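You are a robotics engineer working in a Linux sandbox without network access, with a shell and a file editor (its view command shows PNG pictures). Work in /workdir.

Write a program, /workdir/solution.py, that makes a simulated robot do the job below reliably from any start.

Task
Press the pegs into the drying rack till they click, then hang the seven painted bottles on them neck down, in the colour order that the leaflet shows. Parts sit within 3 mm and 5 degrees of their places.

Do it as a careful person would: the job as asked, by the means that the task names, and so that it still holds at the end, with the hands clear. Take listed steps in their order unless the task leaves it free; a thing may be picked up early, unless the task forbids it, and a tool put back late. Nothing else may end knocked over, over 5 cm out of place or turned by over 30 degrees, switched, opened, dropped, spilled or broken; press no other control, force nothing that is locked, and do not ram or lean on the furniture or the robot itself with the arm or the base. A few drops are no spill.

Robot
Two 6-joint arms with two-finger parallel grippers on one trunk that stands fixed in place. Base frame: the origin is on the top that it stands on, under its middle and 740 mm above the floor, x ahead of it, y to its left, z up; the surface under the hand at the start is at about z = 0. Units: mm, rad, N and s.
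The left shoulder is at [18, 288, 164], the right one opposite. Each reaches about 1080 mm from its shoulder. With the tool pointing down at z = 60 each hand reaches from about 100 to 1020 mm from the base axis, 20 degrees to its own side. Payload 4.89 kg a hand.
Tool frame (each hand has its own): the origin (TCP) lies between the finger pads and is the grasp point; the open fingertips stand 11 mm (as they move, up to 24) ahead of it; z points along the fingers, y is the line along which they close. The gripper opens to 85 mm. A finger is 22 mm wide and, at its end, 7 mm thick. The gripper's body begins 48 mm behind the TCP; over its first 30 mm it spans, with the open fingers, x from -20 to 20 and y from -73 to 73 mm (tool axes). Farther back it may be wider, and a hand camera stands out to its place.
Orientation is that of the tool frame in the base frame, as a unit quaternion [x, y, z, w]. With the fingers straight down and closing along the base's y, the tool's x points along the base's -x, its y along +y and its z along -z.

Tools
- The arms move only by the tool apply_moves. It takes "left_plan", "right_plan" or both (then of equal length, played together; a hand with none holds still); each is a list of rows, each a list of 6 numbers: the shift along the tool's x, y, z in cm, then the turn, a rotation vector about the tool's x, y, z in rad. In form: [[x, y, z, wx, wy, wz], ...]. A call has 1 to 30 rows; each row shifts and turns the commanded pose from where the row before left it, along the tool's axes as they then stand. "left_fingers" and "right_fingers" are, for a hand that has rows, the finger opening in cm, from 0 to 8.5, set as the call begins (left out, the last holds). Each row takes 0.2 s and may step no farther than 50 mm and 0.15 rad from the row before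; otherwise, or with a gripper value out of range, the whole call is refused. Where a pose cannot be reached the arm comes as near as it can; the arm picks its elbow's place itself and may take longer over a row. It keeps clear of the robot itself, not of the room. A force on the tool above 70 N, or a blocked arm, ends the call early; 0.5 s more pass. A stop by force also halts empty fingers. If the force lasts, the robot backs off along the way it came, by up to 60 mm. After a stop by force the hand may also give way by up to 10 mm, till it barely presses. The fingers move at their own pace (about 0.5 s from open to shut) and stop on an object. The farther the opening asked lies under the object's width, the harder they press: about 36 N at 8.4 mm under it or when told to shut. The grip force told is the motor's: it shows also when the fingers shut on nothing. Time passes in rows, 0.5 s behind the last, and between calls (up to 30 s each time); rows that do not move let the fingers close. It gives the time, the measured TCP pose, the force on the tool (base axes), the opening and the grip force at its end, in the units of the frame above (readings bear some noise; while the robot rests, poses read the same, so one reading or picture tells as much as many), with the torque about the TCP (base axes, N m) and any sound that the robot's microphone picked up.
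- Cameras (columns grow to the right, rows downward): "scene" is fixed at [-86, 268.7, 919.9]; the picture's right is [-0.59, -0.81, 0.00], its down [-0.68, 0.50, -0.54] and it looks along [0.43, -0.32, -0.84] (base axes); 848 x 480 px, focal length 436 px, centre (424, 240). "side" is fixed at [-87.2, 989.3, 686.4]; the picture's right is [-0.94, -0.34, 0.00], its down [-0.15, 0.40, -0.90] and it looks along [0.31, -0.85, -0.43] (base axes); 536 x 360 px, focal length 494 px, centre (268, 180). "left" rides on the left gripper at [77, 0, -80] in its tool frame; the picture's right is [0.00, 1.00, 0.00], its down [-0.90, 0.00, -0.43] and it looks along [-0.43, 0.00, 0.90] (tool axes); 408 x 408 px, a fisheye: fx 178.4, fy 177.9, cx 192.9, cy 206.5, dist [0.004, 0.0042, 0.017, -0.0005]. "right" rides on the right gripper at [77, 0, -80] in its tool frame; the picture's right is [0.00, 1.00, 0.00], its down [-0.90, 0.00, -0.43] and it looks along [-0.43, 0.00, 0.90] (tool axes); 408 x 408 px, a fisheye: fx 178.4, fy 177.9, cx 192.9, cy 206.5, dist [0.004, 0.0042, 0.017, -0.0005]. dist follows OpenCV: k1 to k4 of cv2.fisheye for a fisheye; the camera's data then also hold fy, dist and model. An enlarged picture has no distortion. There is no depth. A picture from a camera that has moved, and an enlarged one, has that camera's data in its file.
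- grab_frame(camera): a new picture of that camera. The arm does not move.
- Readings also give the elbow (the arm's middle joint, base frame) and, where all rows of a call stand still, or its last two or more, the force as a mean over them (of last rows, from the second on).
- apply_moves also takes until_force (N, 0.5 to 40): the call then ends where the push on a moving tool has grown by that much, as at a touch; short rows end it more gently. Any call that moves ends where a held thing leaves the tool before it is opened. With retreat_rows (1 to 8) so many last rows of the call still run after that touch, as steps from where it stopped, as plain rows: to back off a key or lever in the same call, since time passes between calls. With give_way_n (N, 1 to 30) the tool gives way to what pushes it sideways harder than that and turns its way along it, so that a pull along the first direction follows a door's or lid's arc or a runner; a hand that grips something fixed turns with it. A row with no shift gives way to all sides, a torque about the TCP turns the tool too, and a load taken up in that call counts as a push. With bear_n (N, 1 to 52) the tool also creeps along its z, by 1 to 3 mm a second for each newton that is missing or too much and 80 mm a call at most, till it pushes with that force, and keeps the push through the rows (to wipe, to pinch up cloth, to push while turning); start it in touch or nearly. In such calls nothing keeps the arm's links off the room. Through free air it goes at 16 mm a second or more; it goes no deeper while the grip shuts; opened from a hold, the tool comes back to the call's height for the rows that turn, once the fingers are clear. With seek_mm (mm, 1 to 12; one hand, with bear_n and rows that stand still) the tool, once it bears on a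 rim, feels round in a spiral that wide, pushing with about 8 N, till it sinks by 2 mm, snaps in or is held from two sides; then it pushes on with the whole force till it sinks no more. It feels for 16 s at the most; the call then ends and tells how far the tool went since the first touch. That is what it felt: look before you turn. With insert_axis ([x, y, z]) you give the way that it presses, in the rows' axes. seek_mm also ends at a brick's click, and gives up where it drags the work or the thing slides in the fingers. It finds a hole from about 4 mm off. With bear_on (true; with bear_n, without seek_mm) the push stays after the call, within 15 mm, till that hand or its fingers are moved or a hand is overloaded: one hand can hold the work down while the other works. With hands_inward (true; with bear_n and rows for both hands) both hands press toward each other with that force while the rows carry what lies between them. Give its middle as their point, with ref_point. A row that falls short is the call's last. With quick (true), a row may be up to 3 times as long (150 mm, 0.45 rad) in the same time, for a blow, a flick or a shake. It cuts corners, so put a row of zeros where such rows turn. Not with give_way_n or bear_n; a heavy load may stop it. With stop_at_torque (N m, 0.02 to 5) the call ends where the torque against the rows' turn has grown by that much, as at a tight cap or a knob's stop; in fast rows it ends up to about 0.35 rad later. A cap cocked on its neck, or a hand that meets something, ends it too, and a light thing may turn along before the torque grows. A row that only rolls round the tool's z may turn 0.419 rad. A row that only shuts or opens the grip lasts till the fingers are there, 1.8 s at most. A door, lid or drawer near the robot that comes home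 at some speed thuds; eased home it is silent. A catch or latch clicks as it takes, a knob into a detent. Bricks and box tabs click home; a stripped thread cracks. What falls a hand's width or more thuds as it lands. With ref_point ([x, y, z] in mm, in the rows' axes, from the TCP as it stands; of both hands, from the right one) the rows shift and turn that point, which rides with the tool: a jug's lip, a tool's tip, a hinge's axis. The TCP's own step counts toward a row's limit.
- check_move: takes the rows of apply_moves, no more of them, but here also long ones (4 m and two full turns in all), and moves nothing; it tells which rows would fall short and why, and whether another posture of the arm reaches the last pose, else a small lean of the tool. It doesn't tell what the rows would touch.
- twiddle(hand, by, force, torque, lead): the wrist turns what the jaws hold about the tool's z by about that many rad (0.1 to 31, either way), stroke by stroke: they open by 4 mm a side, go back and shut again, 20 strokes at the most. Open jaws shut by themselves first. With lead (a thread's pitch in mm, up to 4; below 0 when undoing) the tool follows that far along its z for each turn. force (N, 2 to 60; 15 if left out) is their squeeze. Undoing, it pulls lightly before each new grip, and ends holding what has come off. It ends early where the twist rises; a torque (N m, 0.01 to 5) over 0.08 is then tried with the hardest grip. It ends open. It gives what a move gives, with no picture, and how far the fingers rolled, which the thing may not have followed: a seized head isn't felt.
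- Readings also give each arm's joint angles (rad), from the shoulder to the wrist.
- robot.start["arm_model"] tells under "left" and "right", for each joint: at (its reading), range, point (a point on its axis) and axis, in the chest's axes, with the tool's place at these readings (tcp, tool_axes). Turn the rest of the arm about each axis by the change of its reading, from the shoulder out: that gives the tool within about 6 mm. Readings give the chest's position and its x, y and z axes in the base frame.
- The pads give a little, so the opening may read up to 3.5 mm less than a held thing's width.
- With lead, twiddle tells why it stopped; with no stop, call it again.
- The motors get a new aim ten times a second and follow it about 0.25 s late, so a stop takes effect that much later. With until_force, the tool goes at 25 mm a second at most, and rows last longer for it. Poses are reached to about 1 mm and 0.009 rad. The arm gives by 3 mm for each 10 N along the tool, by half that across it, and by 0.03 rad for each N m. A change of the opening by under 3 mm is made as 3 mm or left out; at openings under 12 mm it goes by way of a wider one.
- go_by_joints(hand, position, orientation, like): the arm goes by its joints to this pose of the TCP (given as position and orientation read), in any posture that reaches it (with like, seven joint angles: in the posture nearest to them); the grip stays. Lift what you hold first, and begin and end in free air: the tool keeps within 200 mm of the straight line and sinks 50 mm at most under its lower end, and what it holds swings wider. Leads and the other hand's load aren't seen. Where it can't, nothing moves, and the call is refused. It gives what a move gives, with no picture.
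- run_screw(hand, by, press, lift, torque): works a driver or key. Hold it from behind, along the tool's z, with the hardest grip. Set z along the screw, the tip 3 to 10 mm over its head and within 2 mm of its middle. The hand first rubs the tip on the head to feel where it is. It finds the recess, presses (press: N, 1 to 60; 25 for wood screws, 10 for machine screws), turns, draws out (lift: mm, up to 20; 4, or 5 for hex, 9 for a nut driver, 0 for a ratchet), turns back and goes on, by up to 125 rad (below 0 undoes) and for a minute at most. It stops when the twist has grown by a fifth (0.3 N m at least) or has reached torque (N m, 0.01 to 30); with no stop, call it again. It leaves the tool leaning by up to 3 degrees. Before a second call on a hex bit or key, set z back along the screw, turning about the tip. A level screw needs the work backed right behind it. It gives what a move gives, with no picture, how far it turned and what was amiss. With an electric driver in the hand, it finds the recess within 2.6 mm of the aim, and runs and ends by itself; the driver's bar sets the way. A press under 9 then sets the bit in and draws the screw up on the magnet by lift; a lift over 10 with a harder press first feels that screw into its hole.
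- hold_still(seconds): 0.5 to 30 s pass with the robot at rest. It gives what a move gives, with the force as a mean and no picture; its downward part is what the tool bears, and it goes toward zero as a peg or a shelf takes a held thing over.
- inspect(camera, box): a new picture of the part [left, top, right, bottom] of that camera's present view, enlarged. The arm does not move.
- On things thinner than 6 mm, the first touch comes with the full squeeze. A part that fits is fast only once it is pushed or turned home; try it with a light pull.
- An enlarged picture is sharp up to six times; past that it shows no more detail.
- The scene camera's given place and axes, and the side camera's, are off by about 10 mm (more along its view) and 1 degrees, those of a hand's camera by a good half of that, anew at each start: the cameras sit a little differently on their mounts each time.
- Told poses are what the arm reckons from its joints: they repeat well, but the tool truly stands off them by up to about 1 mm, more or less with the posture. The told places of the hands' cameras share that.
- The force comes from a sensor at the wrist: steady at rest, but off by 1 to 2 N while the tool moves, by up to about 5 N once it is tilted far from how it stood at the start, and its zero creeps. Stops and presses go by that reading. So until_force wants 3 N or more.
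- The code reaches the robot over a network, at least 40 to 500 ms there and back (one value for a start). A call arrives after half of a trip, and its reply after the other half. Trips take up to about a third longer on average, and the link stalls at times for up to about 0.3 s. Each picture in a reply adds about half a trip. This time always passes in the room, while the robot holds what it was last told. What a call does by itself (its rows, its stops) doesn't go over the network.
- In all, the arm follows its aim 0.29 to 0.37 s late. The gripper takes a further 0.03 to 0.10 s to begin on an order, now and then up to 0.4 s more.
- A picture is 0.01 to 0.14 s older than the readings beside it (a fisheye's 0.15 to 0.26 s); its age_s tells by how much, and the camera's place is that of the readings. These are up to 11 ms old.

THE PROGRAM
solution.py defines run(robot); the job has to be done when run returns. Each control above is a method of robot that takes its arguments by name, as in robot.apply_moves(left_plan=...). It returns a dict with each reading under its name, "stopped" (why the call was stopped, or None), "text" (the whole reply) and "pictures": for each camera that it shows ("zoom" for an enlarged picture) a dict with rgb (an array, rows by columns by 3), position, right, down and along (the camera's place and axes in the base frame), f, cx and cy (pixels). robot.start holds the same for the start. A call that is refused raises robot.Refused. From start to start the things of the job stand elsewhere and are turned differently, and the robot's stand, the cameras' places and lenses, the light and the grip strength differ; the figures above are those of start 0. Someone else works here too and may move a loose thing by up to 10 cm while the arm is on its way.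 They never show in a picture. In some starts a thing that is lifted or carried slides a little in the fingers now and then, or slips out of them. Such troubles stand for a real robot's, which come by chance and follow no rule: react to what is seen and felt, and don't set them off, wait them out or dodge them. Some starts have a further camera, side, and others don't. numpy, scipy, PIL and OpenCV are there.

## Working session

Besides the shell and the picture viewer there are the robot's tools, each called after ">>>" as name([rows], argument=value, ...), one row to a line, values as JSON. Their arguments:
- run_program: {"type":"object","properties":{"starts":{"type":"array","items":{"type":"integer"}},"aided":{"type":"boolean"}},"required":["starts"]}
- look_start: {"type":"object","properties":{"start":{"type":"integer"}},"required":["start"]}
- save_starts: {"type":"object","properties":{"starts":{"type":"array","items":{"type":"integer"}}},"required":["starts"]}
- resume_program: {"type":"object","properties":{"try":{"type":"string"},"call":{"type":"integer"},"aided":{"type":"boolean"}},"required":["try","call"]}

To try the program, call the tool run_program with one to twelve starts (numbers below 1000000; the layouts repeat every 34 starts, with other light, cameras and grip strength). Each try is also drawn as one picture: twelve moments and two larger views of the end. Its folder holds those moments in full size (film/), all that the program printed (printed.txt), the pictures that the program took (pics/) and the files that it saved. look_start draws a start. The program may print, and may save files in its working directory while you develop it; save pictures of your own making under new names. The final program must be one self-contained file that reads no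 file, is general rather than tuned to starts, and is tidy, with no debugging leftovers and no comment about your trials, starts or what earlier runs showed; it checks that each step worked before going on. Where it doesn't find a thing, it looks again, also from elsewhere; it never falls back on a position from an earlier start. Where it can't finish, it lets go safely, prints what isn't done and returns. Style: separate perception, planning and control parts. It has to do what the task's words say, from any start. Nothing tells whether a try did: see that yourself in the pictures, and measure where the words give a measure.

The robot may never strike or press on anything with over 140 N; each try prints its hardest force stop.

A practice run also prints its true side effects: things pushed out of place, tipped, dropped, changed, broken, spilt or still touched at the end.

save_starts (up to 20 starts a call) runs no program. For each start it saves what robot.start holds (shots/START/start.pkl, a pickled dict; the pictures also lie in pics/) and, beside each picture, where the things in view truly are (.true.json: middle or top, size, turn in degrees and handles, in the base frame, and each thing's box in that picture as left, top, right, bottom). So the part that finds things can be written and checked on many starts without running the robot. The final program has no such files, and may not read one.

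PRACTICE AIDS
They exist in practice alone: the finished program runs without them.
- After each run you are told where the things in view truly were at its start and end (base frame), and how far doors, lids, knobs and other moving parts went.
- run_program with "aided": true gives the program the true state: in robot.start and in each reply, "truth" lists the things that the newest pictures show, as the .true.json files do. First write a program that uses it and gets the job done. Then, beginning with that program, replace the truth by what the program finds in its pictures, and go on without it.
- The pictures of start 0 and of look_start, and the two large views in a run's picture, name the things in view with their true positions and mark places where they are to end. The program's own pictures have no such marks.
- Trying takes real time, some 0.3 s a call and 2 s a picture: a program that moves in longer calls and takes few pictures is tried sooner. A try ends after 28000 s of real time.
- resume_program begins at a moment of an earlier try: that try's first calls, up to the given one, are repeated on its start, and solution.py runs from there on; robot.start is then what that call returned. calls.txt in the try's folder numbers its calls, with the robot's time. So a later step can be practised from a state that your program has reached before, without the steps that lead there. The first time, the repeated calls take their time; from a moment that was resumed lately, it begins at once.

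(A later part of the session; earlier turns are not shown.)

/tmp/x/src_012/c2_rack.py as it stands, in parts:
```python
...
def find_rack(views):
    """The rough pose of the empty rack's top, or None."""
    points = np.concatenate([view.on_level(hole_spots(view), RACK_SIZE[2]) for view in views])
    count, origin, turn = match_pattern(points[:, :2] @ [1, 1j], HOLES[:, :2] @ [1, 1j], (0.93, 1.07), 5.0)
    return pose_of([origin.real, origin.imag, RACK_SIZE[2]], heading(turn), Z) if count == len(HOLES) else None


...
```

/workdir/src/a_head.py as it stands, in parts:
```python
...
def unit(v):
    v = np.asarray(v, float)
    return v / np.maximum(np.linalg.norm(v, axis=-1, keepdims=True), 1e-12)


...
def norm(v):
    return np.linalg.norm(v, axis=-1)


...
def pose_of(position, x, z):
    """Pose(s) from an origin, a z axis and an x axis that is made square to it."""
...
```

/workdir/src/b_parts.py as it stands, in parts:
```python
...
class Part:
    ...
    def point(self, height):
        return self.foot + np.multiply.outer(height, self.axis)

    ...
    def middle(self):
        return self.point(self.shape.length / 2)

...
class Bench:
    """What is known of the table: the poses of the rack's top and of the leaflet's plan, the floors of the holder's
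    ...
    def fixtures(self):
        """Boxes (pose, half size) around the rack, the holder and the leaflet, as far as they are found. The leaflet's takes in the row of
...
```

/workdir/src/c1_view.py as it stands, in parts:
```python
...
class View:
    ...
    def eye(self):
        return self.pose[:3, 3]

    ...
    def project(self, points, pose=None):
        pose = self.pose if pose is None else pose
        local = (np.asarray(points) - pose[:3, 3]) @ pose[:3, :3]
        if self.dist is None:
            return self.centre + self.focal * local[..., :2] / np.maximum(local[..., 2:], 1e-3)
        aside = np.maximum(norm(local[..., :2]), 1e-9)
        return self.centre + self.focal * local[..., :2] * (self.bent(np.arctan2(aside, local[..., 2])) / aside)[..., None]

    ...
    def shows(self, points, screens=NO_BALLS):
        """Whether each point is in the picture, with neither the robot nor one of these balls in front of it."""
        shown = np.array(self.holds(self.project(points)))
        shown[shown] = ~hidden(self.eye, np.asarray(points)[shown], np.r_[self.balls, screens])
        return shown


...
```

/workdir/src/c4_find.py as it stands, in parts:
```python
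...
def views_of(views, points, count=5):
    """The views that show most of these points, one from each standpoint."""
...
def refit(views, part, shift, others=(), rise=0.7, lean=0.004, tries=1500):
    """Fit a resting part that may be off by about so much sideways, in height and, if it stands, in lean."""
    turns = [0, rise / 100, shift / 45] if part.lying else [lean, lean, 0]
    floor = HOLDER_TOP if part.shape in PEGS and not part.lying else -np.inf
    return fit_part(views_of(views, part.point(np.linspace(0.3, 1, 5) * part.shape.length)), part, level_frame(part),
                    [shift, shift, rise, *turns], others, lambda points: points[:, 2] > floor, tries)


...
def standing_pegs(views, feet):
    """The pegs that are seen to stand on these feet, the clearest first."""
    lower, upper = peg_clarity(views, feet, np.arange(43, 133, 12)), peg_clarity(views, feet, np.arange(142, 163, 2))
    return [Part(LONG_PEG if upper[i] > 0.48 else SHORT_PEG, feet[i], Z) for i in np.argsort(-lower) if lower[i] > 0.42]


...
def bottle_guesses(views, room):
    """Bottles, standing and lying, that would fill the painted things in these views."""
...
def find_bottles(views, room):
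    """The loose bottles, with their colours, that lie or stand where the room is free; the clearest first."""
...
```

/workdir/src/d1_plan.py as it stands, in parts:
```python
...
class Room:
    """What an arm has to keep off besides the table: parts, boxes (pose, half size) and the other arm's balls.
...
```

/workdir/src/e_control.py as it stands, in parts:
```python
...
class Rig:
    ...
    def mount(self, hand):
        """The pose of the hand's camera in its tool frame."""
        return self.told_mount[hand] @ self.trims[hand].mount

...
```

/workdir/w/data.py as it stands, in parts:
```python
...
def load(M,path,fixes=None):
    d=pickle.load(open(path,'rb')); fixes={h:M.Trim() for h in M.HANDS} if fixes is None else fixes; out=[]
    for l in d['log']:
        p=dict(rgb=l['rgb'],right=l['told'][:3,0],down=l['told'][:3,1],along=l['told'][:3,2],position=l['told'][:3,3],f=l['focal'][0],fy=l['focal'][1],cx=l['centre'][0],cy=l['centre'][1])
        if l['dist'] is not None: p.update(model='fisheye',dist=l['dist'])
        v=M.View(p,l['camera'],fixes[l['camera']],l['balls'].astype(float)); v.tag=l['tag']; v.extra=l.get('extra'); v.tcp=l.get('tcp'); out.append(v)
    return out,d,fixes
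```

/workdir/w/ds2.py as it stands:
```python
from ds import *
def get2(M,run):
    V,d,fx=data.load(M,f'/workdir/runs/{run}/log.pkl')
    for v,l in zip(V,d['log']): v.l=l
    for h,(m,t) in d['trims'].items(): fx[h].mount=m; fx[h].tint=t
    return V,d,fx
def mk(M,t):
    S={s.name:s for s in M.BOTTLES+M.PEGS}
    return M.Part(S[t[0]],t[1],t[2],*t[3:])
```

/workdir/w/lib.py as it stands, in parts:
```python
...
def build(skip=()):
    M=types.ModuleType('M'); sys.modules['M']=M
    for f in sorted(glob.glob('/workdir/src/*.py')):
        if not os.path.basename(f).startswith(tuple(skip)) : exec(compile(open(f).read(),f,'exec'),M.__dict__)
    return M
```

```bash
cd /workdir/w; cat ../src/c1_view.py ../src/c3_outline.py; grep -n "search\|Setback\|Trying\|confirm\|====" ../runs/017_start2046/out.txt | cut -c1-420
```

```text
# ======================================================================================
# Perception: pictures and their geometry
# ======================================================================================

NO_BALLS = np.zeros((0, 4))


@dataclass
class Trim:
    """What is found out about a camera: how it truly sits on its mount, and its tint as logarithms of red, green, blue."""

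    mount: np.ndarray = field(default_factory=lambda: np.eye(4))
    tint: np.ndarray = field(default_factory=lambda: np.zeros(3))


class View:
    """A picture with its camera's geometry, and balls that stand for the robot as it was at that time."""

    def __init__(self, picture, camera, trim, balls):
        self.camera, self.trim, self.balls = camera, trim, balls
        self.rgb = np.asarray(picture["rgb"])
        self.told = np.eye(4)
        self.told[:3] = np.array([picture[key] for key in ("right", "down", "along", "position")]).T
        self.told[:3, :3] = Rotation.from_matrix(self.told[:3, :3]).as_matrix()
        self.focal = np.array([picture["f"], picture.get("fy", picture["f"])], float)
        self.centre = np.array([picture["cx"], picture["cy"]], float)
        self.dist = np.array(picture["dist"], float) if picture.get("model") == "fisheye" else None
        self.size = np.array(self.rgb.shape[1::-1])

    @property
    def pose(self):
        return self.told @ self.trim.mount

    @property
    def eye(self):
        return self.pose[:3, 3]

    @cached_property
    def edges(self):
        return Edges(self.rgb)

    def paint_depth(self, pegs=()):
        """How many pixels each pixel lies within what is neither wood nor the green mat; below 0 outside. What these
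        pegs hide may be paint too."""
        red, green, blue = np.moveaxis(self.tones(cv2.blur(self.rgb, (3, 3))), -1, 0)
        brownest = np.interp(green, np.log([60, 85]), [-0.4, -0.28])
        paint = ((blue - red > brownest) & (red + blue - 2 * green > -0.28)).astype(np.uint8)
        for step, width in ((cv2.MORPH_OPEN, 3), (cv2.MORPH_CLOSE, 7)):
            paint = cv2.morphologyEx(paint, step, cv2.getStructuringElement(cv2.MORPH_ELLIPSE, (width, width)))
        for peg in pegs:
            ends = np.clip(self.project([peg.foot, peg.end]), -5000, 5000).astype(int).tolist()
            cv2.line(paint, *ends, 1, int(2 * peg.shape.radius * self.scale(peg.middle)) + 3)
        gaps = ndimage.label(1 - paint)[0]
        paint[np.bincount(gaps.ravel())[gaps] < 600] = 1
        return np.clip(cv2.distanceTransform(paint, cv2.DIST_L2, 5) - cv2.distanceTransform(1 - paint, cv2.DIST_L2, 5), -500, 500)

    def tones(self, rgb):
        return np.log(rgb + 10.0) - self.trim.tint

    def bent(self, angle):
        return angle * np.polyval(np.r_[self.dist[::-1], 1], angle ** 2)

    def project(self, points, pose=None):
        pose = self.pose if pose is None else pose
        local = (np.asarray(points) - pose[:3, 3]) @ pose[:3, :3]
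        if self.dist is None:
            return self.centre + self.focal * local[..., :2] / np.maximum(local[..., 2:], 1e-3)
        aside = np.maximum(norm(local[..., :2]), 1e-9)
        return self.centre + self.focal * local[..., :2] * (self.bent(np.arctan2(aside, local[..., 2])) / aside)[..., None]

    def rays(self, pixels):
        flat = (np.asarray(pixels, float) - self.centre) / self.focal
        if self.dist is not None:
            aside, angles = np.maximum(norm(flat), 1e-9), np.linspace(0, 1.5, 300)
            flat = flat * (np.tan(np.interp(aside, self.bent(angles), angles)) / aside)[..., None]
        return unit(np.concatenate([flat, np.ones_like(flat[..., :1])], -1)) @ self.pose[:3, :3].T

    def on_level(self, pixels, height):
        """Where the rays through these pixels meet the level plane at that height."""
        rays = self.rays(pixels)
        return self.eye + rays * ((height - self.eye[2]) / np.minimum(rays[..., 2:], -1e-3))

    def scale(self, point):
        """Pixels per mm at that point."""
        return self.focal[0] / norm(np.asarray(point) - self.eye)

    def holds(self, pixels, border=2):
        inside = ((pixels >= border) & (pixels <= self.size - 1 - border)).all(-1)
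        return inside if self.dist is None else inside & (norm(pixels - self.centre) < 0.49 * self.size[0])

    def shows(self, points, screens=NO_BALLS):
        """Whether each point is in the picture, with neither the robot nor one of these balls in front of it."""
        shown = np.array(self.holds(self.project(points)))
        shown[shown] = ~hidden(self.eye, np.asarray(points)[shown], np.r_[self.balls, screens])
        return shown


def sample(image, pixels):
    """The image's values at an array of pixel positions."""
    flat = np.asarray(pixels, np.float32).reshape(-1, 2)
    padded = np.zeros(((len(flat) // 1024 + 1) * 1024, 2), np.float32)
    padded[:len(flat)] = np.clip(flat, -1, 1e4)
    values = cv2.remap(image, padded.reshape(-1, 1024, 2), None, cv2.INTER_LINEAR, borderMode=cv2.BORDER_REPLICATE)
    return values.reshape((-1,) + image.shape[2:])[:len(flat)].reshape(np.shape(pixels)[:-1] + image.shape[2:])


def hidden(eye, points, balls):
    """Whether one of the balls (x, y, z, radius) lies on the line from the eye to each point."""
    lines, offsets = np.asarray(points) - eye, balls[:, :3] - eye
    keep = norm(offsets) > balls[:, 3] + 12
    offsets, radius = offsets[keep], balls[keep, 3]
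    along = unit(lines) @ offsets.T
    return ((along > 0) & (along < norm(lines)[..., None]) & (dot(offsets, offsets) - along ** 2 < radius ** 2)).any(-1)


# ======================================================================================
# Perception: laying known outlines on a picture's edges
# ======================================================================================

class Edges:
    """How clear an edge of each direction is at each pixel of a picture, from 0 to 1."""

    DIRECTIONS, FAINT = 12, 0.012

    def __init__(self, rgb):
        self.rgb = rgb
        dx, dy = self.slopes()
        cos2, sin2 = (dx * dx - dy * dy).sum(2), 2 * (dx * dy).sum(2)
        energy = cv2.GaussianBlur((dx * dx + dy * dy).sum(2), (0, 0), 3)
        strength, angle = np.hypot(cos2, sin2), np.arctan2(sin2, cos2)
        clarity = np.minimum(strength / (2 * energy + self.FAINT ** 2), 1)
        self.maps = np.array([255 * clarity * np.exp(4 * (np.cos(angle - 2 * np.pi * k / self.DIRECTIONS) - 1))
                              for k in range(self.DIRECTIONS)]).astype(np.uint8)

    @lru_cache(maxsize=6)
    def slopes(self):
        """How brightness and two tints change from column to column and from row to row."""
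        red, green, blue = np.moveaxis(np.log(cv2.GaussianBlur(self.rgb.astype(np.float32), (0, 0), 0.9) + 14), -1, 0)
        tones = np.dstack([(red + green + blue) / 3, 1.5 * (red - green), red + green - 2 * blue])
        return [cv2.Sobel(tones, -1, *way, scale=1 / 8) for way in ((1, 0), (0, 1))]

    @lru_cache(maxsize=30)
    def within(self, reach):
        """The clearest edges within so many pixels."""
        disc = cv2.getStructuringElement(cv2.MORPH_ELLIPSE, (2 * reach + 1,) * 2)
        return np.array([cv2.blur(cv2.dilate(one, disc), (reach | 1,) * 2) for one in self.maps])

    def at(self, pixels, normals, reach):
        maps = self.within(int(min(reach, 16) + 0.4)) if reach >= 0.6 else self.maps
        direction = np.rint(np.arctan2(normals[..., 1], normals[..., 0]) / np.pi * self.DIRECTIONS).astype(int)
        x, y = (np.clip(np.rint(pixels[..., k]), 0, maps.shape[2 - k] - 1).astype(int) for k in (0, 1))
        return maps[direction % self.DIRECTIONS, y, x] / 255

    def nearest(self, pixels, normals, reach):
        """How far along each normal the likeliest edge lies, in pixels, and how clear it is."""
        steps = np.arange(-reach - 0.5, reach + 0.6, 0.25)
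        along = np.array([-1.5, 0, 1.5])[:, None, None] * (normals[:, ::-1] * [1, -1])
        lines = (pixels + along)[:, :, None] + steps[:, None] * normals[:, None]
        slope = sum(sample(slopes, lines).mean(0) * normals[:, k, None, None] for k, slopes in enumerate(self.slopes()))
        slope = norm(slope)
        peaks = np.pad((slope[:, 1:-1] >= slope[:, :-2]) & (slope[:, 1:-1] >= slope[:, 2:]), ((0, 0), (1, 1)))
        best = (peaks * np.minimum(slope, 6 * self.FAINT) * np.exp(-0.5 * (steps / reach) ** 2)).argmax(1)
        near = np.maximum(slope - 0.8 * slope[np.arange(len(best)), best, None], 0) * (np.abs(steps - steps[best, None]) < 1.3)
        shift = near @ steps / np.maximum(near.sum(1), 1e-9)
        return shift, peaks.any(1) * self.at(pixels + shift[:, None] * normals, normals, 0)


def ring(middle, axis, radius, count):
    """Points on a circle, and its tangents there."""
    first, second = across(axis)
    turns = np.arange(count)[:, None] * 2 * np.pi / count
    outward = np.cos(turns) * first + np.sin(turns) * second
    return middle + radius * outward, np.cross(axis, outward)


def part_outline(part, eye, exposed=None):
    """Points on a part's outline as it is seen from the eye, and the outline's tangents there. The function exposed
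    tells which points stand free of what holds the part."""
    shape, axis = part.shape, part.axis
    up = dot(eye - part.foot, axis)
    toward = eye - part.foot - up * axis
    height = np.arange(3, shape.length - 2, 2.0)
    radius, slope = shape.radius_at(height), (shape.radius_at(height + 2) - shape.radius_at(height - 2)) / 4
    cosine = (radius - slope * (height - up)) / max(norm(toward), 1e-6)
    height, radius, slope, cosine = (values[np.abs(cosine) < 0.95, None] for values in (height, radius, slope, cosine))
    pieces = []
    for side in (-1, 1):
        outward = cosine * unit(toward) + side * np.sqrt(1 - cosine ** 2) * np.cross(axis, unit(toward))
        pieces.append((part.point(height[:, 0]) + radius * outward, unit(outward - slope * axis)))
    for height, radius in shape.profile:
        points, tangents = ring(part.point(height), axis, radius, 48)
        normals = unit(np.cross(tangents, points - eye))
        pieces.append((points, normals * np.sign(dot(normals, points - part.point(height)))[:, None]))
    points, normals = map(np.concatenate, zip(*pieces))
    sight = unit(points - eye)
    depths = np.sinh(np.linspace(-4, 4, 41))[:, None, None] * shape.length / 30
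    clear = part_distance(points + 0.15 * normals + depths * sight, part).min(0) > 0
    if exposed:
        clear &= exposed(points)
    pieces = [(points[clear], np.cross(sight, normals)[clear])]
    if dot(unit(eye - part.end), axis) > 0.35:
        pieces += [ring(part.end, axis, radius, 32) for radius in shape.rims]
    return tuple(map(np.concatenate, zip(*pieces)))


def part_balls(parts):
    """Balls (x, y, z, radius) that fill these parts."""
    return np.reshape([(*part.point(height), part.shape.radius_at(height)) for part in parts
                       for height in np.arange(0.7 * part.shape.radius, part.shape.length - 4, 0.6 * part.shape.radius + 2)], (-1, 4))


class Trace:
    """An outline in one view: evenly spread points of it that can be seen, with their tangents."""

    def __init__(self, view, points, tangents, screens):
        pixels = view.project(points)
        spacing = max(4.0, np.ptp(pixels, axis=0).max() / 45)
        turn = np.arctan2(*(view.project(points + 0.1 * tangents) - pixels).T) % np.pi
        even = np.unique(np.c_[pixels // spacing, turn // 0.8], axis=0, return_index=True)[1]
        seen = even[view.holds(pixels[even], 4) & ~hidden(view.eye, points[even], np.r_[view.balls, screens])]
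        self.view, self.points, self.tangents, self.share = view, points[seen], tangents[seen], len(seen) / len(even)
        self.scale = view.scale(points.mean(0))

    def lines(self, poses):
        """Pixels and normals of the outline when it is moved by each of the poses."""
        turns = np.swapaxes(poses[..., :3, :3], -1, -2)
        points = self.points @ turns + poses[..., None, :3, 3]
        pixels = self.view.project(points)
        return pixels, unit(self.view.project(points + 0.1 * self.tangents @ turns) - pixels)[..., ::-1] * [1, -1]

    def clarity(self, poses, reach):
        """How clear an edge each point has within so many mm."""
        pixels, normals = self.lines(poses)
        return self.view.edges.at(pixels, normals, reach * self.scale) * self.view.holds(pixels)


@dataclass
class Fit:
    """The move that lays an outline best on the edges, the edges' mean clarity along it, and in how many views' worth
    of pictures it can be seen."""

    move: np.ndarray
    clarity: float = 0.0
    seen: float = 0.0


def fit_outline(views, outline, frame, spread, screens=NO_BALLS, tries=1500):
    """Find the move of a thing that lays its outline on the edges of these views.

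    outline(move, eye) gives its points and tangents. Spread tells how far it may be shifted along and turned about each
    axis of the frame, as standard deviations. Screens are balls that may hide it."""
    spread, random = np.asarray(spread, float), np.random.default_rng(0)
    free = np.flatnonzero(spread)

    def moves(vectors):
        full = np.zeros(vectors.shape[:-1] + (6,))
        full[..., free] = vectors * spread[free]
        return frame @ pose_from_vector(full) @ np.linalg.inv(frame)

    def traced(vector):
        traces = [Trace(view, *outline(moves(vector), view.eye), screens) for view in views]
        return [trace for trace in traces if trace.share > 0.2], np.linalg.inv(moves(vector))

    def clarity(vectors, reach, weights=None):
        each = np.concatenate([trace.clarity(moves(vectors) @ back, reach) for trace in traces], -1)
        return np.average(each, -1, weights)

    def shifts(vector):
        return np.concatenate([dot(trace.lines(moves(vector) @ back)[0] - pixels, normals)
                               for trace, (pixels, normals) in zip(traces, lines)])

    vector = np.zeros(len(free))
    traces, back = traced(vector)
    if not traces:
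        return Fit(np.eye(4))
    lines = [trace.lines(np.eye(4)) for trace in traces]
    scales = np.concatenate([np.full(len(trace.points), trace.scale) for trace in traces])
    slopes = np.array([shifts(0.01 * step) / 0.01 / scales for step in np.eye(len(free))]).T
    # The search starts wide on blurred edges and narrows, most in those directions in which the outline moves most.
    # Points that are alone in telling some direction, such as those at a peg's tip, count more.
    stiffness = slopes.T @ slopes / len(slopes)
    leverage = dot(slopes @ np.linalg.inv(stiffness + 0.03 * np.eye(len(free))), slopes)
    reach, finest = 0.45 * np.sqrt(np.trace(stiffness) / len(free)), 1.2 / np.median(scales)
    vectors = random.normal(size=(tries, len(free))) * random.uniform(0.3, 1.6, (tries, 1))
    while True:
        worth = clarity(vectors, max(reach, finest), leverage + leverage.mean() / 2) - 0.004 * dot(vectors, vectors)
        best = vectors[np.argsort(-worth)[:tries // 30]]
        if reach < 0.7 * finest:
            break
        scatter = np.linalg.cholesky(np.linalg.inv(4 * np.eye(len(free)) + stiffness / (0.6 * reach) ** 2))
        vectors, reach = np.r_[best, np.repeat(best, 14, 0) + random.normal(size=(14 * len(best), len(free))) @ scatter.T], reach * 0.55
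    vector = best[0]
    for reach in (4, 2.5, 2):
        traces, back = traced(vector)
        if not traces:
            return Fit(np.eye(4))
        lines = [trace.lines(np.eye(4)) for trace in traces]
        wanted, weight = map(np.concatenate, zip(*[trace.view.edges.nearest(*line, reach) for trace, line in zip(traces, lines)]))
        slopes, step = np.array([shifts(vector + 0.01 * step) / 0.01 for step in np.eye(len(free))]).T, np.zeros(len(free))
        for _ in range(6):
            trust = 0.25 * weight / (1 + ((slopes @ step - wanted) / (0.3 * reach)) ** 2)
            step = np.linalg.solve(slopes.T * trust @ slopes + np.eye(len(free)), slopes.T @ (trust * wanted) - vector)
        vector = vector + step
    return Fit(moves(vector), clarity(vector, finest), sum(trace.share for trace in traces))


def fit_part(views, part, frame, spread, others=(), exposed=None, tries=1500):
    """The part where its outline lies best on the edges, and the fit."""
    fit = fit_outline(views, lambda move, eye: part_outline(part.moved(move), eye, exposed), frame, spread,
                      part_balls([other for other in others if other is not part]), tries)
    return part.moved(fit.move), fit
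2:78 search ['black', 'pink', 'black', 'pink', 'white', 'blue', 'pink'] missing [] [('black cordial bottle', [387.0, -346.0, 74.0], ''), ('pink cordial bottle', [383.0, 11.0, 74.0], ''), ('black cordial bottle', [383.0, -217.0, 74.0], ''), ('white mini bottle', [138.0, -104.0, 24.0], 'L'), ('blue mini bottle', [370.0, 109.0, 29.0], 'L'), ('pink mini bottle', [284.0, -112.0, 63.0], ''), ('pink mini bottle', [263.0, -1
3:78 next_errand ==== 0 long peg [459. -40.  94.] right 143 [ 0.  0. -1.] > right [ 0.  0. -1.]
4:101 confirm c0.83/1.0 [ 1.   0.8 -0.5] err [-0.5  1.3 -1. ] tilt 0.1/0
11:138 next_errand ==== 1 long peg [ 459. -166.   94.] right 143 [ 0.  0. -1.] > right [ 0.  0. -1.]
12:143 confirm c0.89/1.0 [ 0.3  1.2 -0.2] err [-0.5  1.8 -0.7] tilt 0.1/0
19:181 next_errand ==== 2 long peg [ 459. -208.   94.] right 143 [ 0.  0. -1.] > right [ 0.  0. -1.]
20:186 confirm c0.87/1.0 [ 0.2  1.  -0.1] err [-0.3  1.5 -0.6] tilt 0.1/0
27:223 next_errand ==== 4 short peg [458.   2.  80.] right 113 [ 0.  0. -1.] > right [ 0.  0. -1.]
28:228 confirm c0.79/1.0 [ 1.2  1.  -0.2] err [-0.5  1.5 -0.7] tilt 0.0/0
35:265 next_errand ==== 5 short peg [459. -82.  80.] right 113 [ 0.  0. -1.] > right [ 0.  0. -1.]
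36:271 confirm c0.85/1.0 [0.8 1.7 0.1] err [-0.4  1.2 -0.4] tilt 0.1/0
43:308 next_errand ==== 6 short peg [ 459. -124.   80.] right 113 [ 0.  0. -1.] > right [ 0.  0. -1.]
44:313 confirm c0.86/1.0 [0.7 1.6 0. ] err [-0.2  1.1 -0.5] tilt 0.1/0
51:349 next_errand ==== 3 short peg [ 460. -250.   80.] right 113 [ 0.  0. -1.] > right [ 0.  0. -1.]
52:354 confirm c0.87/1.0 [0.6 1.8 0.1] err [ 0.3  1.3 -0.4] tilt 0.1/0
59:393 next_errand ==== 0 black cordial bottle [ 383. -217.   74.] left 121 [ 0.  0. -1.] > right [0. 0. 1.]
60:406 confirm c0.90/1.0 [ 0.3 -2.   0.1] err [-0.  -0.5  0.2] tilt 0.1/0
65:471 next_errand ==== 1 pink cordial bottle [383.  11.  74.] left 121 [ 0.  0. -1.] > right [0. 0. 1.]
66:482 confirm c0.90/1.0 [0.4 0.5 0.8] err [ 0.7 -0.7  0.9] tilt 0.1/0
71:546 next_errand ==== 2 black cordial bottle [ 387. -346.   74.] right 121 [ 0.  0. -1.] > left [0. 0. 1.]
72:552 confirm c0.52/1.0 [-0.1 -5.6 -0.4] err [-0.8 -2.5  8.4] tilt 0.0/0
77:605 next_errand ==== 4 white mini bottle [ 138. -104.   24.] left 46 [-1.  0.  0.] > right [0. 0. 1.]
78:615 confirm c0.87/1.0 [ 0.1 -1.4 -0.4] err [ 1.7 -0.1  3.2] tilt 89.8/90
84:669 next_errand ==== 5 blue mini bottle [370. 109.  29.] left 90 [1. 0. 0.] > right [0. 0. 1.]
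85:680 confirm c0.62/1.0 [ 4.   3.8 -0.6] err [3.5 2.6 8.3] tilt 90.1/90
86:Setback: the left hand missed the blue mini bottle: the fingers shut to 17 mm.
88:730 search ['black', 'pink', 'black', 'pink', 'white', 'blue', 'pink'] missing [] [('blue mini bottle', [381.0, 108.0, 20.0], 'L'), ('pink mini bottle', [283.0, -112.0, 59.0], ''), ('pink mini bottle', [264.0, -177.0, 59.0], '')]
89:730 next_errand ==== 5 blue mini bottle [381. 108.  20.] left 90 [-1.  0.  0.] > right [0. 0. 1.]
90:743 confirm c0.83/1.0 [ 0.5 -0.4  0.8] err [ 1.3 -0.9  0.9] tilt 90.0/90
96:794 next_errand ==== 6 pink mini bottle [ 283. -112.   59.] left 91 [ 0.  0. -1.] > right [0. 0. 1.]
97:806 confirm c0.83/1.0 [ 0.9 -1.9  0.6] err [ 1.4 -0.7  0.7] tilt 0.1/0
102:865 next_errand ==== 3 pink mini bottle [ 264. -177.   59.] left 91 [ 0.  0. -1.] > right [0. 0. 1.]
103:876 confirm c0.83/1.0 [ 0.7 -1.8  0.7] err [ 1.3 -0.8  0.8] tilt 0.2/0
```

```bash
cd /workdir/w; cat > q33.py <<'E'
from ds2 import *
import sys,time
M=build()
V,d,fx=data.load(M,'/workdir/runs/017_start2044/log.pkl')
W=[v for v in V if v.tag=='tile']; print(len(W),[(v.tag,v.camera) for v in V if v.tag!='tile'])
rack=M.find_rack(W); print(rack[:3,3])
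feet=[(M.pose_of([60,y,0],M.X,M.Z),np.array([60,60,200])) for y in (420,-420)]
B=M.Bench(rack); room=M.Room([],B.fixtures()+feet)
t=time.time(); G=[g for g in M.bottle_guesses(W,room) if not g.lying]; print(len(G),time.time()-t)
near=lambda g:min(M.norm(g.middle[:2]-[60,y]) for y in (420,-420))
for g in G:
    if near(g)<260:
        p,f=M.refit(W,g,5,[],rise=4,tries=600)
        vs=M.views_of(W,g.point(np.linspace(0.3,1,5)*g.shape.length))
        print(g.shape.name[0],g.middle.round(),round(near(g)),'%.2f/%.1f'%(f.clarity,f.seen),[round(M.refit([v],g,5,[],rise=4,tries=600)[1].clarity,2) for v in vs])
t=time.time();print([(str(p),p.middle.round().tolist()) for p in M.find_bottles(W,room)],time.time()-t)
for h,(m,t) in d['trims'].items(): fx[h].mount=m
print([(str(p),p.middle.round().tolist()) for p in M.find_bottles(W,room)])
print(sorted({(t['name'],tuple(np.round(t['centre']).tolist())) for l in d['log'] for t in l['truth'] or [] if 'bottle' in t['name']}))
E
python q33.py
```

```text
24 [('cal', 'left'), ('cal', 'left'), ('cal', 'left'), ('cal', 'left')]
[279.11 -76.72  28.  ]
52 0.88541579246521
c [132. 412.  70.] 72 0.18/0.9 [np.float64(0.18)]
c [ 128. -428.   70.] 68 0.20/1.2 [np.float64(0.22), np.float64(0.27)]
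c [ 124. -460.   70.] 75 0.17/1.9 [np.float64(0.23), np.float64(0.23)]
c [ 256. -472.   70.] 203 0.28/2.0 [np.float64(0.33), np.float64(0.31)]
c [  60. -484.   70.] 64 0.34/0.7 [np.float64(0.34)]
c [ 256. -416.   70.] 196 0.23/2.4 [np.float64(0.36), np.float64(0.4), np.float64(0.28)]
c [128. 380.  70.] 79 0.13/1.3 [np.float64(0.12), np.float64(0.22)]
m [ 256. -412.   54.] 196 0.35/2.5 [np.float64(0.79), np.float64(0.68), np.float64(0.76)]
m [ 252. -472.   54.] 199 0.48/2.0 [np.float64(0.77), np.float64(0.77)]
m [  60. -484.   54.] 64 0.26/0.9 [np.float64(0.26)]
m [128. 424.  54.] 68 0.14/1.0 [np.float64(0.14)]
m [ 128. -412.   54.] 68 0.21/1.3 [np.float64(0.32), np.float64(0.25)]
m [ 124. -452.   54.] 72 0.19/2.0 [np.float64(0.2), np.float64(0.2)]
m [140. 396.  54.] 84 0.15/1.4 [np.float64(0.08), np.float64(0.19)]
m [ 172. -280.   54.] 179 0.20/0.8 [np.float64(0.2)]
m [108. 356.  54.] 80 0.16/1.7 [np.float64(0.18), np.float64(0.18)]
[('pink mini bottle', [138.0, -298.0, 20.0])] 6.332425594329834
[('pink cordial bottle', [370.0, -299.0, 74.0]), ('blue mini bottle', [297.0, -277.0, 59.0]), ('white mini bottle', [253.0, -404.0, 59.0]), ('black cordial bottle', [374.0, -680.0, 65.0]), ('pink mini bottle', [250.0, -467.0, 59.0])]
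[('bottle board', (350.0, -425.0, 22.0)), ('cordial bottle', (325.0, -530.0, 74.0)), ('cordial bottle', (371.0, -298.0, 74.0)), ('cordial bottle', (373.0, -677.0, 65.0)), ('mini bottle', (138.0, -310.0, 20.0)), ('mini bottle', (250.0, -466.0, 59.0)), ('mini bottle', (254.0, -403.0, 59.0)), ('mini bottle', (298.0, -276.0, 59.0)), ('pink bottle', (430.0, 300.0, 40.0))]
```

```bash
cd /workdir/w; ls -d ../runs/*/log.pkl | tr '\n' ' '; cat > q34.py <<'E'
# shoulder-zone guesses, with untrimmed cameras
from ds2 import *
import sys,glob,time
M=build()
near=lambda g:min(M.norm(np.array(g)[:2]-[60,y]) for y in (420,-420))
for run in sorted(sum([glob.glob(f'/workdir/runs/{a}*/log.pkl') for a in sys.argv[1:]],[])):
    V,d,fx=data.load(M,run)
    idx=[i for i,v in enumerate(V) if v.tag=='tile'][:24]; idx=[i for k,i in enumerate(idx) if i==k]; W=[V[i] for i in idx]
    rack=M.find_rack(W)
    if rack is None: print(run,'no rack'); continue
    feet=[(M.pose_of([60,y,0],M.X,M.Z),np.array([60,60,200])) for y in (420,-420)]
    room=M.Room([],M.Bench(rack).fixtures()+feet)
    G=[g for g in M.bottle_guesses(W,room) if not g.lying and near(g.middle)<240]
    tr={tuple(np.round(np.array(t['centre'])/10)):t for i in idx for t in d['log'][i]['truth'] or [] if t['name'] in('mini bottle','cordial bottle') and t['tilt']<20 and near(t['centre'])<260}
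    R=[]
    for g in G:
        vs=M.views_of(W,g.point(np.linspace(0.3,1,5)*g.shape.length))
        R.append(max([M.refit([v],g,5,[],rise=4,tries=400)[1].clarity for v in vs]+[0]))
    s=''
    for t in tr.values():
        c=[r for g,r in zip(G,R) if M.norm((g.middle-t['centre'])[:2])<18]
        s+=f" {t['name'][0]}{round(near(t['centre']))}:{max(c,default=-1):.2f}"
    false=sorted([round(float(r),2) for g,r in zip(G,R) if all(M.norm((g.middle-t['centre'])[:2])>=18 for t in tr.values())])[::-1]
    print(run.split('/')[-2],s,'| false',len(false),false[:4],flush=True); del V,d,W
E
python q34.py 013 014 015 017
```

```text
../runs/006_start12/log.pkl ../runs/007_start0/log.pkl ../runs/007_start14/log.pkl ../runs/007_start21/log.pkl ../runs/007_start3/log.pkl ../runs/007_start30/log.pkl ../runs/007_start31/log.pkl ../runs/008_start0/log.pkl ../runs/008_start12/log.pkl ../runs/008_start14/log.pkl ../runs/008_start22/log.pkl ../runs/008_start6/log.pkl ../runs/008_start8/log.pkl ../runs/009_start0/log.pkl ../runs/009_start12/log.pkl ../runs/009_start14/log.pkl ../runs/009_start22/log.pkl ../runs/009_start6/log.pkl ../runs/009_start8/log.pkl ../runs/011_start34/log.pkl ../runs/011_start36/log.pkl ../runs/011_start37/log.pkl ../runs/011_start40/log.pkl ../runs/011_start42/log.pkl ../runs/011_start47/log.pkl ../runs/011_start48/log.pkl ../runs/011_start51/log.pkl ../runs/011_start55/log.pkl ../runs/011_start61/log.pkl ../runs/011_start64/log.pkl ../runs/011_start67/log.pkl ../runs/012_start70/log.pkl ../runs/012_start76/log.pkl ../runs/012_start81/log.pkl ../runs/013_start115/log.pkl ../runs/013_start38/log.pkl ../runs/013_start68/log.pkl ../runs/013_start73/log.pkl ../runs/013_start75/log.pkl ../runs/013_start89/log.pkl ../runs/014_start103/log.pkl ../runs/014_start112/log.pkl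 ../runs/014_start113/log.pkl ../runs/014_start114/log.pkl ../runs/014_start117/log.pkl ../runs/014_start118/log.pkl ../runs/014_start120/log.pkl ../runs/014_start121/log.pkl ../runs/014_start122/log.pkl ../runs/014_start125/log.pkl ../runs/015_start103/log.pkl ../runs/015_start111/log.pkl ../runs/015_start120/log.pkl ../runs/015_start121/log.pkl ../runs/015_start124/log.pkl ../runs/015_start125/log.pkl ../runs/015_start126/log.pkl ../runs/015_start127/log.pkl ../runs/015_start128/log.pkl ../runs/015_start130/log.pkl ../runs/015_start131/log.pkl ../runs/015_start133/log.pkl ../runs/017_start2044/log.pkl ../runs/017_start2046/log.pkl 013_start115  | false 4 [0.31, 0.3, 0.29, 0.24]
013_start38  m195:0.70 m195:0.92 | false 9 [0.36, 0.36, 0.23, 0.22]
013_start68  m240:-1.00 | false 5 [0.41, 0.36, 0.27, 0.21]
013_start73  m260:-1.00 m168:0.81 m225:0.93 | false 3 [0.4, 0.29, 0.28]
013_start75  m228:0.72 | false 3 [0.34, 0.34, 0.22]
013_start89  m245:-1.00 m169:0.73 | false 5 [0.45, 0.35, 0.29, 0.29]
014_start103  | false 8 [0.32, 0.31, 0.27, 0.26]
014_start112  | false 6 [0.35, 0.34, 0.33, 0.3]
014_start113  | false 8 [0.5, 0.46, 0.36, 0.31]
014_start114  | false 1 [0.36]
014_start117  m219:0.77 | false 7 [0.32, 0.3, 0.22, 0.22]
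014_start118  | false 6 [0.48, 0.45, 0.39, 0.33]
014_start120  | false 7 [0.39, 0.37, 0.34, 0.29]
014_start121  | false 8 [0.46, 0.44, 0.27, 0.23]
014_start122  m202:0.79 | false 4 [0.26, 0.25, 0.24, 0.19]
014_start125  m173:0.82 m186:0.90 | false 3 [0.32, 0.24, 0.21]
015_start103  | false 9 [0.37, 0.34, 0.29, 0.28]
015_start111  | false 8 [0.36, 0.35, 0.3, 0.27]
015_start120  | false 8 [0.39, 0.37, 0.35, 0.29]
015_start121  | false 5 [0.32, 0.3, 0.28, 0.27]
015_start124  | false 6 [0.45, 0.34, 0.3, 0.29]
015_start125  m173:0.82 m186:0.93 | false 3 [0.32, 0.24, 0.19]
015_start126  m242:-1.00 m204:0.85 m220:0.78 | false 1 [0.18]
015_start127  m164:0.78 m191:0.76 m164:0.79 c249:-1.00 | false 4 [0.38, 0.28, 0.28, 0.23]
015_start128  | false 8 [0.41, 0.31, 0.26, 0.25]
015_start130  m258:-1.00 c257:-1.00 c226:0.84 | false 5 [0.35, 0.35, 0.27, 0.18]
015_start131  | false 3 [0.33, 0.33, 0.27]
015_start133  m161:0.74 m224:0.79 m203:0.84 | false 5 [0.38, 0.3, 0.3, 0.26]
017_start2044  m195:0.77 m195:0.80 | false 12 [0.34, 0.29, 0.27, 0.26]
017_start2046  | false 8 [0.51, 0.41, 0.33, 0.26]
```

```bash
cd /workdir/w; python q25.py 017_start2046
```

```text
017_start2046 7 -m[371, 110, 20] -c[388, -349, 65] +m[370, 109, 29] +c[387, -346, 74] | 3
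[10, 2, 2]
```

```bash
cd /workdir/w; cat > q35.py <<'E'
from ds2 import *
M=build()
V,d,fx=get2(M,'017_start2046'); W=[v for v in V if v.tag=='tile'][:24]
feet=[(M.pose_of([60,y,0],M.X,M.Z),np.array([60,60,200])) for y in (420,-420)]
B=M.Bench(d['rack'],d['plan'],d['slots']); P=M.standing_pegs(W,B.slots)
F=M.find_bottles(W,M.Room(P,B.fixtures()+feet))
for p in F:
    pts=p.point(np.linspace(0,p.shape.length,5)); vs=M.views_of(W,pts)
    print(p,p.middle.round(1),[(v.eye.round().tolist(),round(v.shows(pts).mean(),1)) for v in vs])
    line=M.unit(p.middle-vs[0].eye)
    for level in (0,9):
        z=level+p.shape.radius*p.lying-p.foot[2]
        for q in (M.replace(p,foot=p.foot+z*M.Z),M.replace(p,foot=p.foot+z/line[2]*line)):
            s,f=M.refit(W,q,2,P+[o for o in F if o is not p],rise=0.3,tries=300); print('   ',level,s.middle.round(1),'%.2f/%.1f'%(f.clarity,f.seen))
print([ (v.tag,v.l['time']) for v in V[24:45]])
E
python q35.py
```

```text
white mini bottle [ 137.5 -103.8   23.5] [([325.0, -1.0, 525.0], np.float64(1.0)), ([324.0, 132.0, 461.0], np.float64(1.0)), ([330.0, -130.0, 463.0], np.float64(1.0)), ([330.0, -286.0, 449.0], np.float64(1.0))]
    0 [ 136.8 -102.7   20.4] 0.61/4.0
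    0 [ 136.7 -102.8   20.4] 0.62/4.0
    9 [ 139.  -103.5   29.2] 0.59/3.8
    9 [ 139.3 -103.5   29.2] 0.59/3.8
blue mini bottle [370.4 108.8  28.9] [([324.0, 132.0, 461.0], np.float64(1.0)), ([330.0, -130.0, 463.0], np.float64(1.0)), ([325.0, -1.0, 525.0], np.float64(0.6)), ([326.0, 271.0, 525.0], np.float64(0.4))]
    0 [371.3 108.9  20. ] 0.76/3.0
    0 [371.3 108.8  20. ] 0.76/3.0
    9 [370.5 108.7  28.9] 0.77/2.9
    9 [370.5 108.7  28.9] 0.77/2.9
pink mini bottle [ 283.8 -112.2   63.3] [([330.0, -130.0, 463.0], np.float64(1.0)), ([325.0, -1.0, 525.0], np.float64(1.0)), ([324.0, 132.0, 461.0], np.float64(1.0)), ([330.0, -286.0, 449.0], np.float64(1.0))]
    0 [ 283.3 -110.6   50. ] 0.42/3.5
    0 [ 283.1 -110.5   50. ] 0.43/3.6
    9 [ 283.6 -110.8   59. ] 0.62/3.5
    9 [ 283.6 -110.8   59. ] 0.61/3.5
black cordial bottle [ 387.3 -345.8   73.9] [([329.0, -286.0, 449.0], np.float64(1.0)), ([325.0, -1.0, 525.0], np.float64(1.0)), ([330.0, -130.0, 463.0], np.float64(0.6))]
    0 [ 388.1 -348.1   65.1] 0.69/2.6
    0 [ 388.1 -348.2   65.1] 0.70/2.6
    9 [ 387.3 -345.8   73.9] 0.71/2.5
    9 [ 387.3 -345.8   73.9] 0.71/2.5
pink cordial bottle [383.4  10.9  74.1] [([325.0, -1.0, 525.0], np.float64(1.0)), ([324.0, 132.0, 461.0], np.float64(1.0)), ([330.0, -130.0, 463.0], np.float64(1.0))]
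    0 [384.3  10.6  65. ] 0.49/3.0
    0 [384.4  10.5  65. ] 0.49/3.0
    9 [383.4  10.9  74.1] 0.71/3.0
    9 [383.4  10.9  74.1] 0.71/3.0
pink mini bottle [ 263.4 -176.2   59. ] [([325.0, -1.0, 525.0], np.float64(1.0)), ([330.0, -286.0, 449.0], np.float64(1.0)), ([330.0, -130.0, 463.0], np.float64(1.0)), ([324.0, 132.0, 461.0], np.float64(0.6))]
    0 [ 263.4 -176.3   50. ] 0.46/3.3
    0 [ 262.5 -177.8   50. ] 0.47/3.3
    9 [ 263.4 -176.2   59. ] 0.67/3.2
    9 [ 263.3 -176.2   59. ] 0.67/3.2
black cordial bottle [ 382.7 -217.4   74.1] [([325.0, -1.0, 525.0], np.float64(1.0)), ([330.0, -130.0, 463.0], np.float64(1.0)), ([329.0, -286.0, 449.0], np.float64(1.0))]
    0 [ 382.6 -218.4   65. ] 0.45/3.0
    0 [ 382.3 -218.7   65. ] 0.46/3.0
    9 [ 382.7 -217.5   74.1] 0.66/3.0
    9 [ 382.7 -217.5   74.1] 0.66/3.0
[('cal', 27.2), ('cal', 32.2), ('cal', 41.1), ('cal', 45.3), ('cal', 49.8), ('cal', 54.1), ('cal', 58.8), ('cal', 67.7), ('cal', 71.4), ('cal', 78.2), ('confirm', 100.9), ('confirm', 100.9), ('load', 118.2), ('sight_place', 118.2), ('confirm', 143.4), ('confirm', 143.4), ('load', 161.1), ('sight_place', 161.1), ('confirm', 185.9), ('confirm', 185.9), ('load', 203.4)]
```

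```bash
cd /workdir/w; head -2 ../runs/017_start2046/out.txt | cut -c1-200; cat > q36.py <<'E'
from ds2 import *
import sys
M=build()
V,d,fx=get2(M,sys.argv[1]); W=[v for v in V if v.tag=='tile'][:24]
for h in fx: print(h,fx[h].mount[:3,3],M.Rotation.from_matrix(fx[h].mount[:3,:3]).as_rotvec()*1000)
print([(v.camera,v.eye.round().tolist()) for v in V if v.tag=='cal'])
feet=[(M.pose_of([60,y,0],M.X,M.Z),np.array([60,60,200])) for y in (420,-420)]
B=M.Bench(d['rack'],d['plan'],d['slots']); P=M.standing_pegs(W,B.slots)
F=M.find_bottles(W,M.Room(P,B.fixtures()+feet))
T=[t for v in W for t in v.l['truth'] if t['name'] in('mini bottle','cordial bottle')]
for p in F:
    t=min(T,key=lambda t:M.norm(p.middle-t['centre'])); q=M.replace(p,foot=p.foot+t['centre']-p.middle)
    pts=p.point(np.linspace(0,p.shape.length,5)); vs=M.views_of(W,pts); print(p,q.middle)
    for v in vs:
        s,f=M.refit([v],q,3,P+[o for o in F if o is not p],rise=0.1,tries=600); print('   ',v.camera,v.eye.round(),(s.middle-q.middle).round(1),'%.2f/%.1f'%(f.clarity,f.seen))
E
python q36.py 017_start2046
```

```text
78 calibrate [280.5 215.   28.6] -0.06 {'left': 7, 'right': 5}
78 search ['black', 'pink', 'black', 'pink', 'white', 'blue', 'pink'] missing [] [('black cordial bottle', [387.0, -346.0, 74.0], ''), ('pink cordial bottle', [383.0, 11.0, 74.0], ''), ('black cordial
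left [-1.33 -5.66 -1.95] [-8.89  4.04 -9.94]
right [-0.1   0.83 -2.84] [-6.09 -0.71  4.59]
[('left', [165.0, 108.0, 388.0]), ('left', [279.0, -43.0, 323.0]), ('left', [281.0, 68.0, 390.0]), ('left', [28.0, 220.0, 326.0]), ('left', [134.0, 215.0, 390.0]), ('right', [278.0, -38.0, 330.0]), ('right', [277.0, 214.0, 351.0]), ('right', [426.0, 69.0, 275.0]), ('right', [403.0, 216.0, 326.0]), ('right', [130.0, 363.0, 275.0])]
white mini bottle [ 136. -105.   20.]
    left [325.  -1. 525.] [-0.4 -0.8  0. ] 0.88/1.0
    left [324. 132. 461.] [-0.4 -0.6  0. ] 0.93/1.0
    right [ 330. -130.  463.] [0.1 2.4 0. ] 0.90/1.0
    right [ 330. -286.  449.] [1.  2.6 0. ] 0.87/1.0
blue mini bottle [371. 110.  20.]
    left [324. 132. 461.] [ 0.1 -1.3  0. ] 0.78/1.0
    right [ 330. -130.  463.] [0.5 1.7 0. ] 0.89/0.9
    left [325.  -1. 525.] [ 0.5 -1.2  0. ] 0.89/0.6
    left [326. 271. 525.] [ 0.3 -0.9  0. ] 0.76/0.5
pink mini bottle [ 283. -113.   59.]
    right [ 330. -130.  463.] [-0.1  1.6  0. ] 0.79/1.0
    left [325.  -1. 525.] [-0. -2.  0.] 0.82/1.0
    left [324. 132. 461.] [-0.4 -1.1  0. ] 0.82/0.6
    right [ 330. -286.  449.] [1.1 1.9 0. ] 0.83/0.9
black cordial bottle [ 388. -349.   65.]
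    right [ 329. -286.  449.] [ 0.7  1.  -0. ] 0.71/1.0
    left [325.  -1. 525.] [ 0.  -2.8 -0. ] 0.81/1.0
    right [ 330. -130.  463.] [ 0.2  0.5 -0. ] 0.82/0.6
pink cordial bottle [383.  12.  74.]
    left [325.  -1. 525.] [ 0.7 -1.3  0. ] 0.77/1.0
    left [324. 132. 461.] [ 0.4 -1.2  0. ] 0.85/1.0
    right [ 330. -130.  463.] [0.7 1.8 0. ] 0.84/1.0
pink mini bottle [ 263. -178.   59.]
    left [325.  -1. 525.] [-0.1 -2.2  0. ] 0.87/1.0
    right [ 330. -286.  449.] [0.5 1.9 0. ] 0.82/1.0
    right [ 330. -130.  463.] [-0.   1.5  0. ] 0.81/1.0
    left [324. 132. 461.] [-1.1 -2.   0. ] 0.93/0.2
black cordial bottle [ 382. -219.   74.]
    left [325.  -1. 525.] [ 0.5 -2.2  0. ] 0.79/1.0
    right [ 330. -130.  463.] [ 0.6  1.5 -0. ] 0.78/1.0
    right [ 329. -286.  449.] [0.9 1.7 0. ] 0.79/1.0
```

```bash
cd /workdir/w; cat > q37.py <<'E'
# can one close view tell the level?
from ds2 import *
import sys,glob
M=build()
for run in sorted(sum([glob.glob(f'/workdir/runs/{a}*/log.pkl') for a in sys.argv[1:]],[])):
    run=run.split('/')[-2]; V,d,fx=get2(M,run); s=''
    for v in V:
        if v.tag!='confirm' or v.dist is not None: continue
        P=[mk(M,t) for t in v.l['parts']]
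        p=min(P,key=lambda p:M.norm(v.project(p.middle)-v.size/2))
        if p.shape not in M.BOTTLES: continue
        T=[t for t in v.l['truth'] if t['name']==p.shape.name]
        if not T: continue
        t=min(T,key=lambda t:M.norm(p.middle-t['centre']))
        if M.norm(p.middle-t['centre'])>20: continue
        seen,fit=M.refit([v],p,3,P); line=M.unit(seen.middle-v.eye); R=[]
        O=[o for o in P if o is not p]
        for level in (0,9):
            z=level+p.shape.radius*p.lying-seen.foot[2]
            q,f=M.refit([v],M.replace(seen,foot=seen.foot+z/line[2]*line),2,O,rise=0.3,tries=600); R.append((abs(q.middle[2]-t['centre'][2]),f.clarity))
        R.sort(); s+=f" {p.shape.name[0]}{'L'*int(p.lying)} {R[0][1]:.2f}>{R[1][1]:.2f}{'!' if R[0][1]<R[1][1]+0.03 else ''}"
    print(run,s,flush=True); del V,d
E
python q37.py 015 017_start2046
```

```text
015_start103  c 0.86>0.46 c 0.90>0.44 c 0.88>0.45 m 0.88>0.47 m 0.87>0.47 m 0.84>0.47 m 0.85>0.44 mL 0.88>0.51
015_start111  c 0.92>0.51 c 0.91>0.44 c 0.88>0.47 m 0.85>0.48 m 0.87>0.44 m 0.83>0.46 m 0.84>0.45
015_start120  c 0.87>0.56 c 0.87>0.47 c 0.88>0.42 m 0.85>0.50 m 0.85>0.46 m 0.86>0.47 m 0.84>0.47 m 0.84>0.47
015_start121  c 0.89>0.49 c 0.87>0.43 c 0.89>0.47 m 0.81>0.45 m 0.80>0.44 mL 0.81>0.50 m 0.85>0.44
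015_start124  c 0.90>0.48 c 0.89>0.45 c 0.90>0.47 mL 0.83>0.51 m 0.83>0.45 m 0.84>0.47 mL 0.75>0.48
015_start125  m 0.82>0.44 m 0.85>0.47 c 0.89>0.51 c 0.86>0.41 c 0.86>0.46 m 0.82>0.39 m 0.85>0.44
015_start126  m 0.85>0.43 m 0.89>0.43 m 0.84>0.42 c 0.86>0.61 c 0.90>0.47 c 0.90>0.52 m 0.85>0.45 m 0.85>0.49
015_start127  m 0.81>0.42 m 0.81>0.40 m 0.74>0.38 c 0.85>0.44 c 0.88>0.44 c 0.85>0.58 mL 0.83>0.50
015_start128  c 0.90>0.58 c 0.90>0.47 c 0.88>0.44 m 0.82>0.44 m 0.78>0.46 m 0.84>0.45 m 0.85>0.47
015_start130  c 0.84>0.48 c 0.88>0.44 c 0.89>0.47 m 0.85>0.42 m 0.85>0.44 m 0.82>0.41 m 0.83>0.44
015_start131  c 0.89>0.52 c 0.85>0.42 c 0.89>0.49 m 0.76>0.41 m 0.79>0.45 m 0.78>0.43 m 0.75>0.42
015_start133  m 0.78>0.43 m 0.84>0.45 m 0.80>0.49 c 0.87>0.59 c 0.86>0.46 c 0.88>0.49 m 0.84>0.44
017_start2046  c 0.90>0.60 c 0.91>0.45 c 0.86>0.50 mL 0.83>0.53 mL 0.77>0.61 mL 0.81>0.50 m 0.82>0.44 m 0.81>0.44
```

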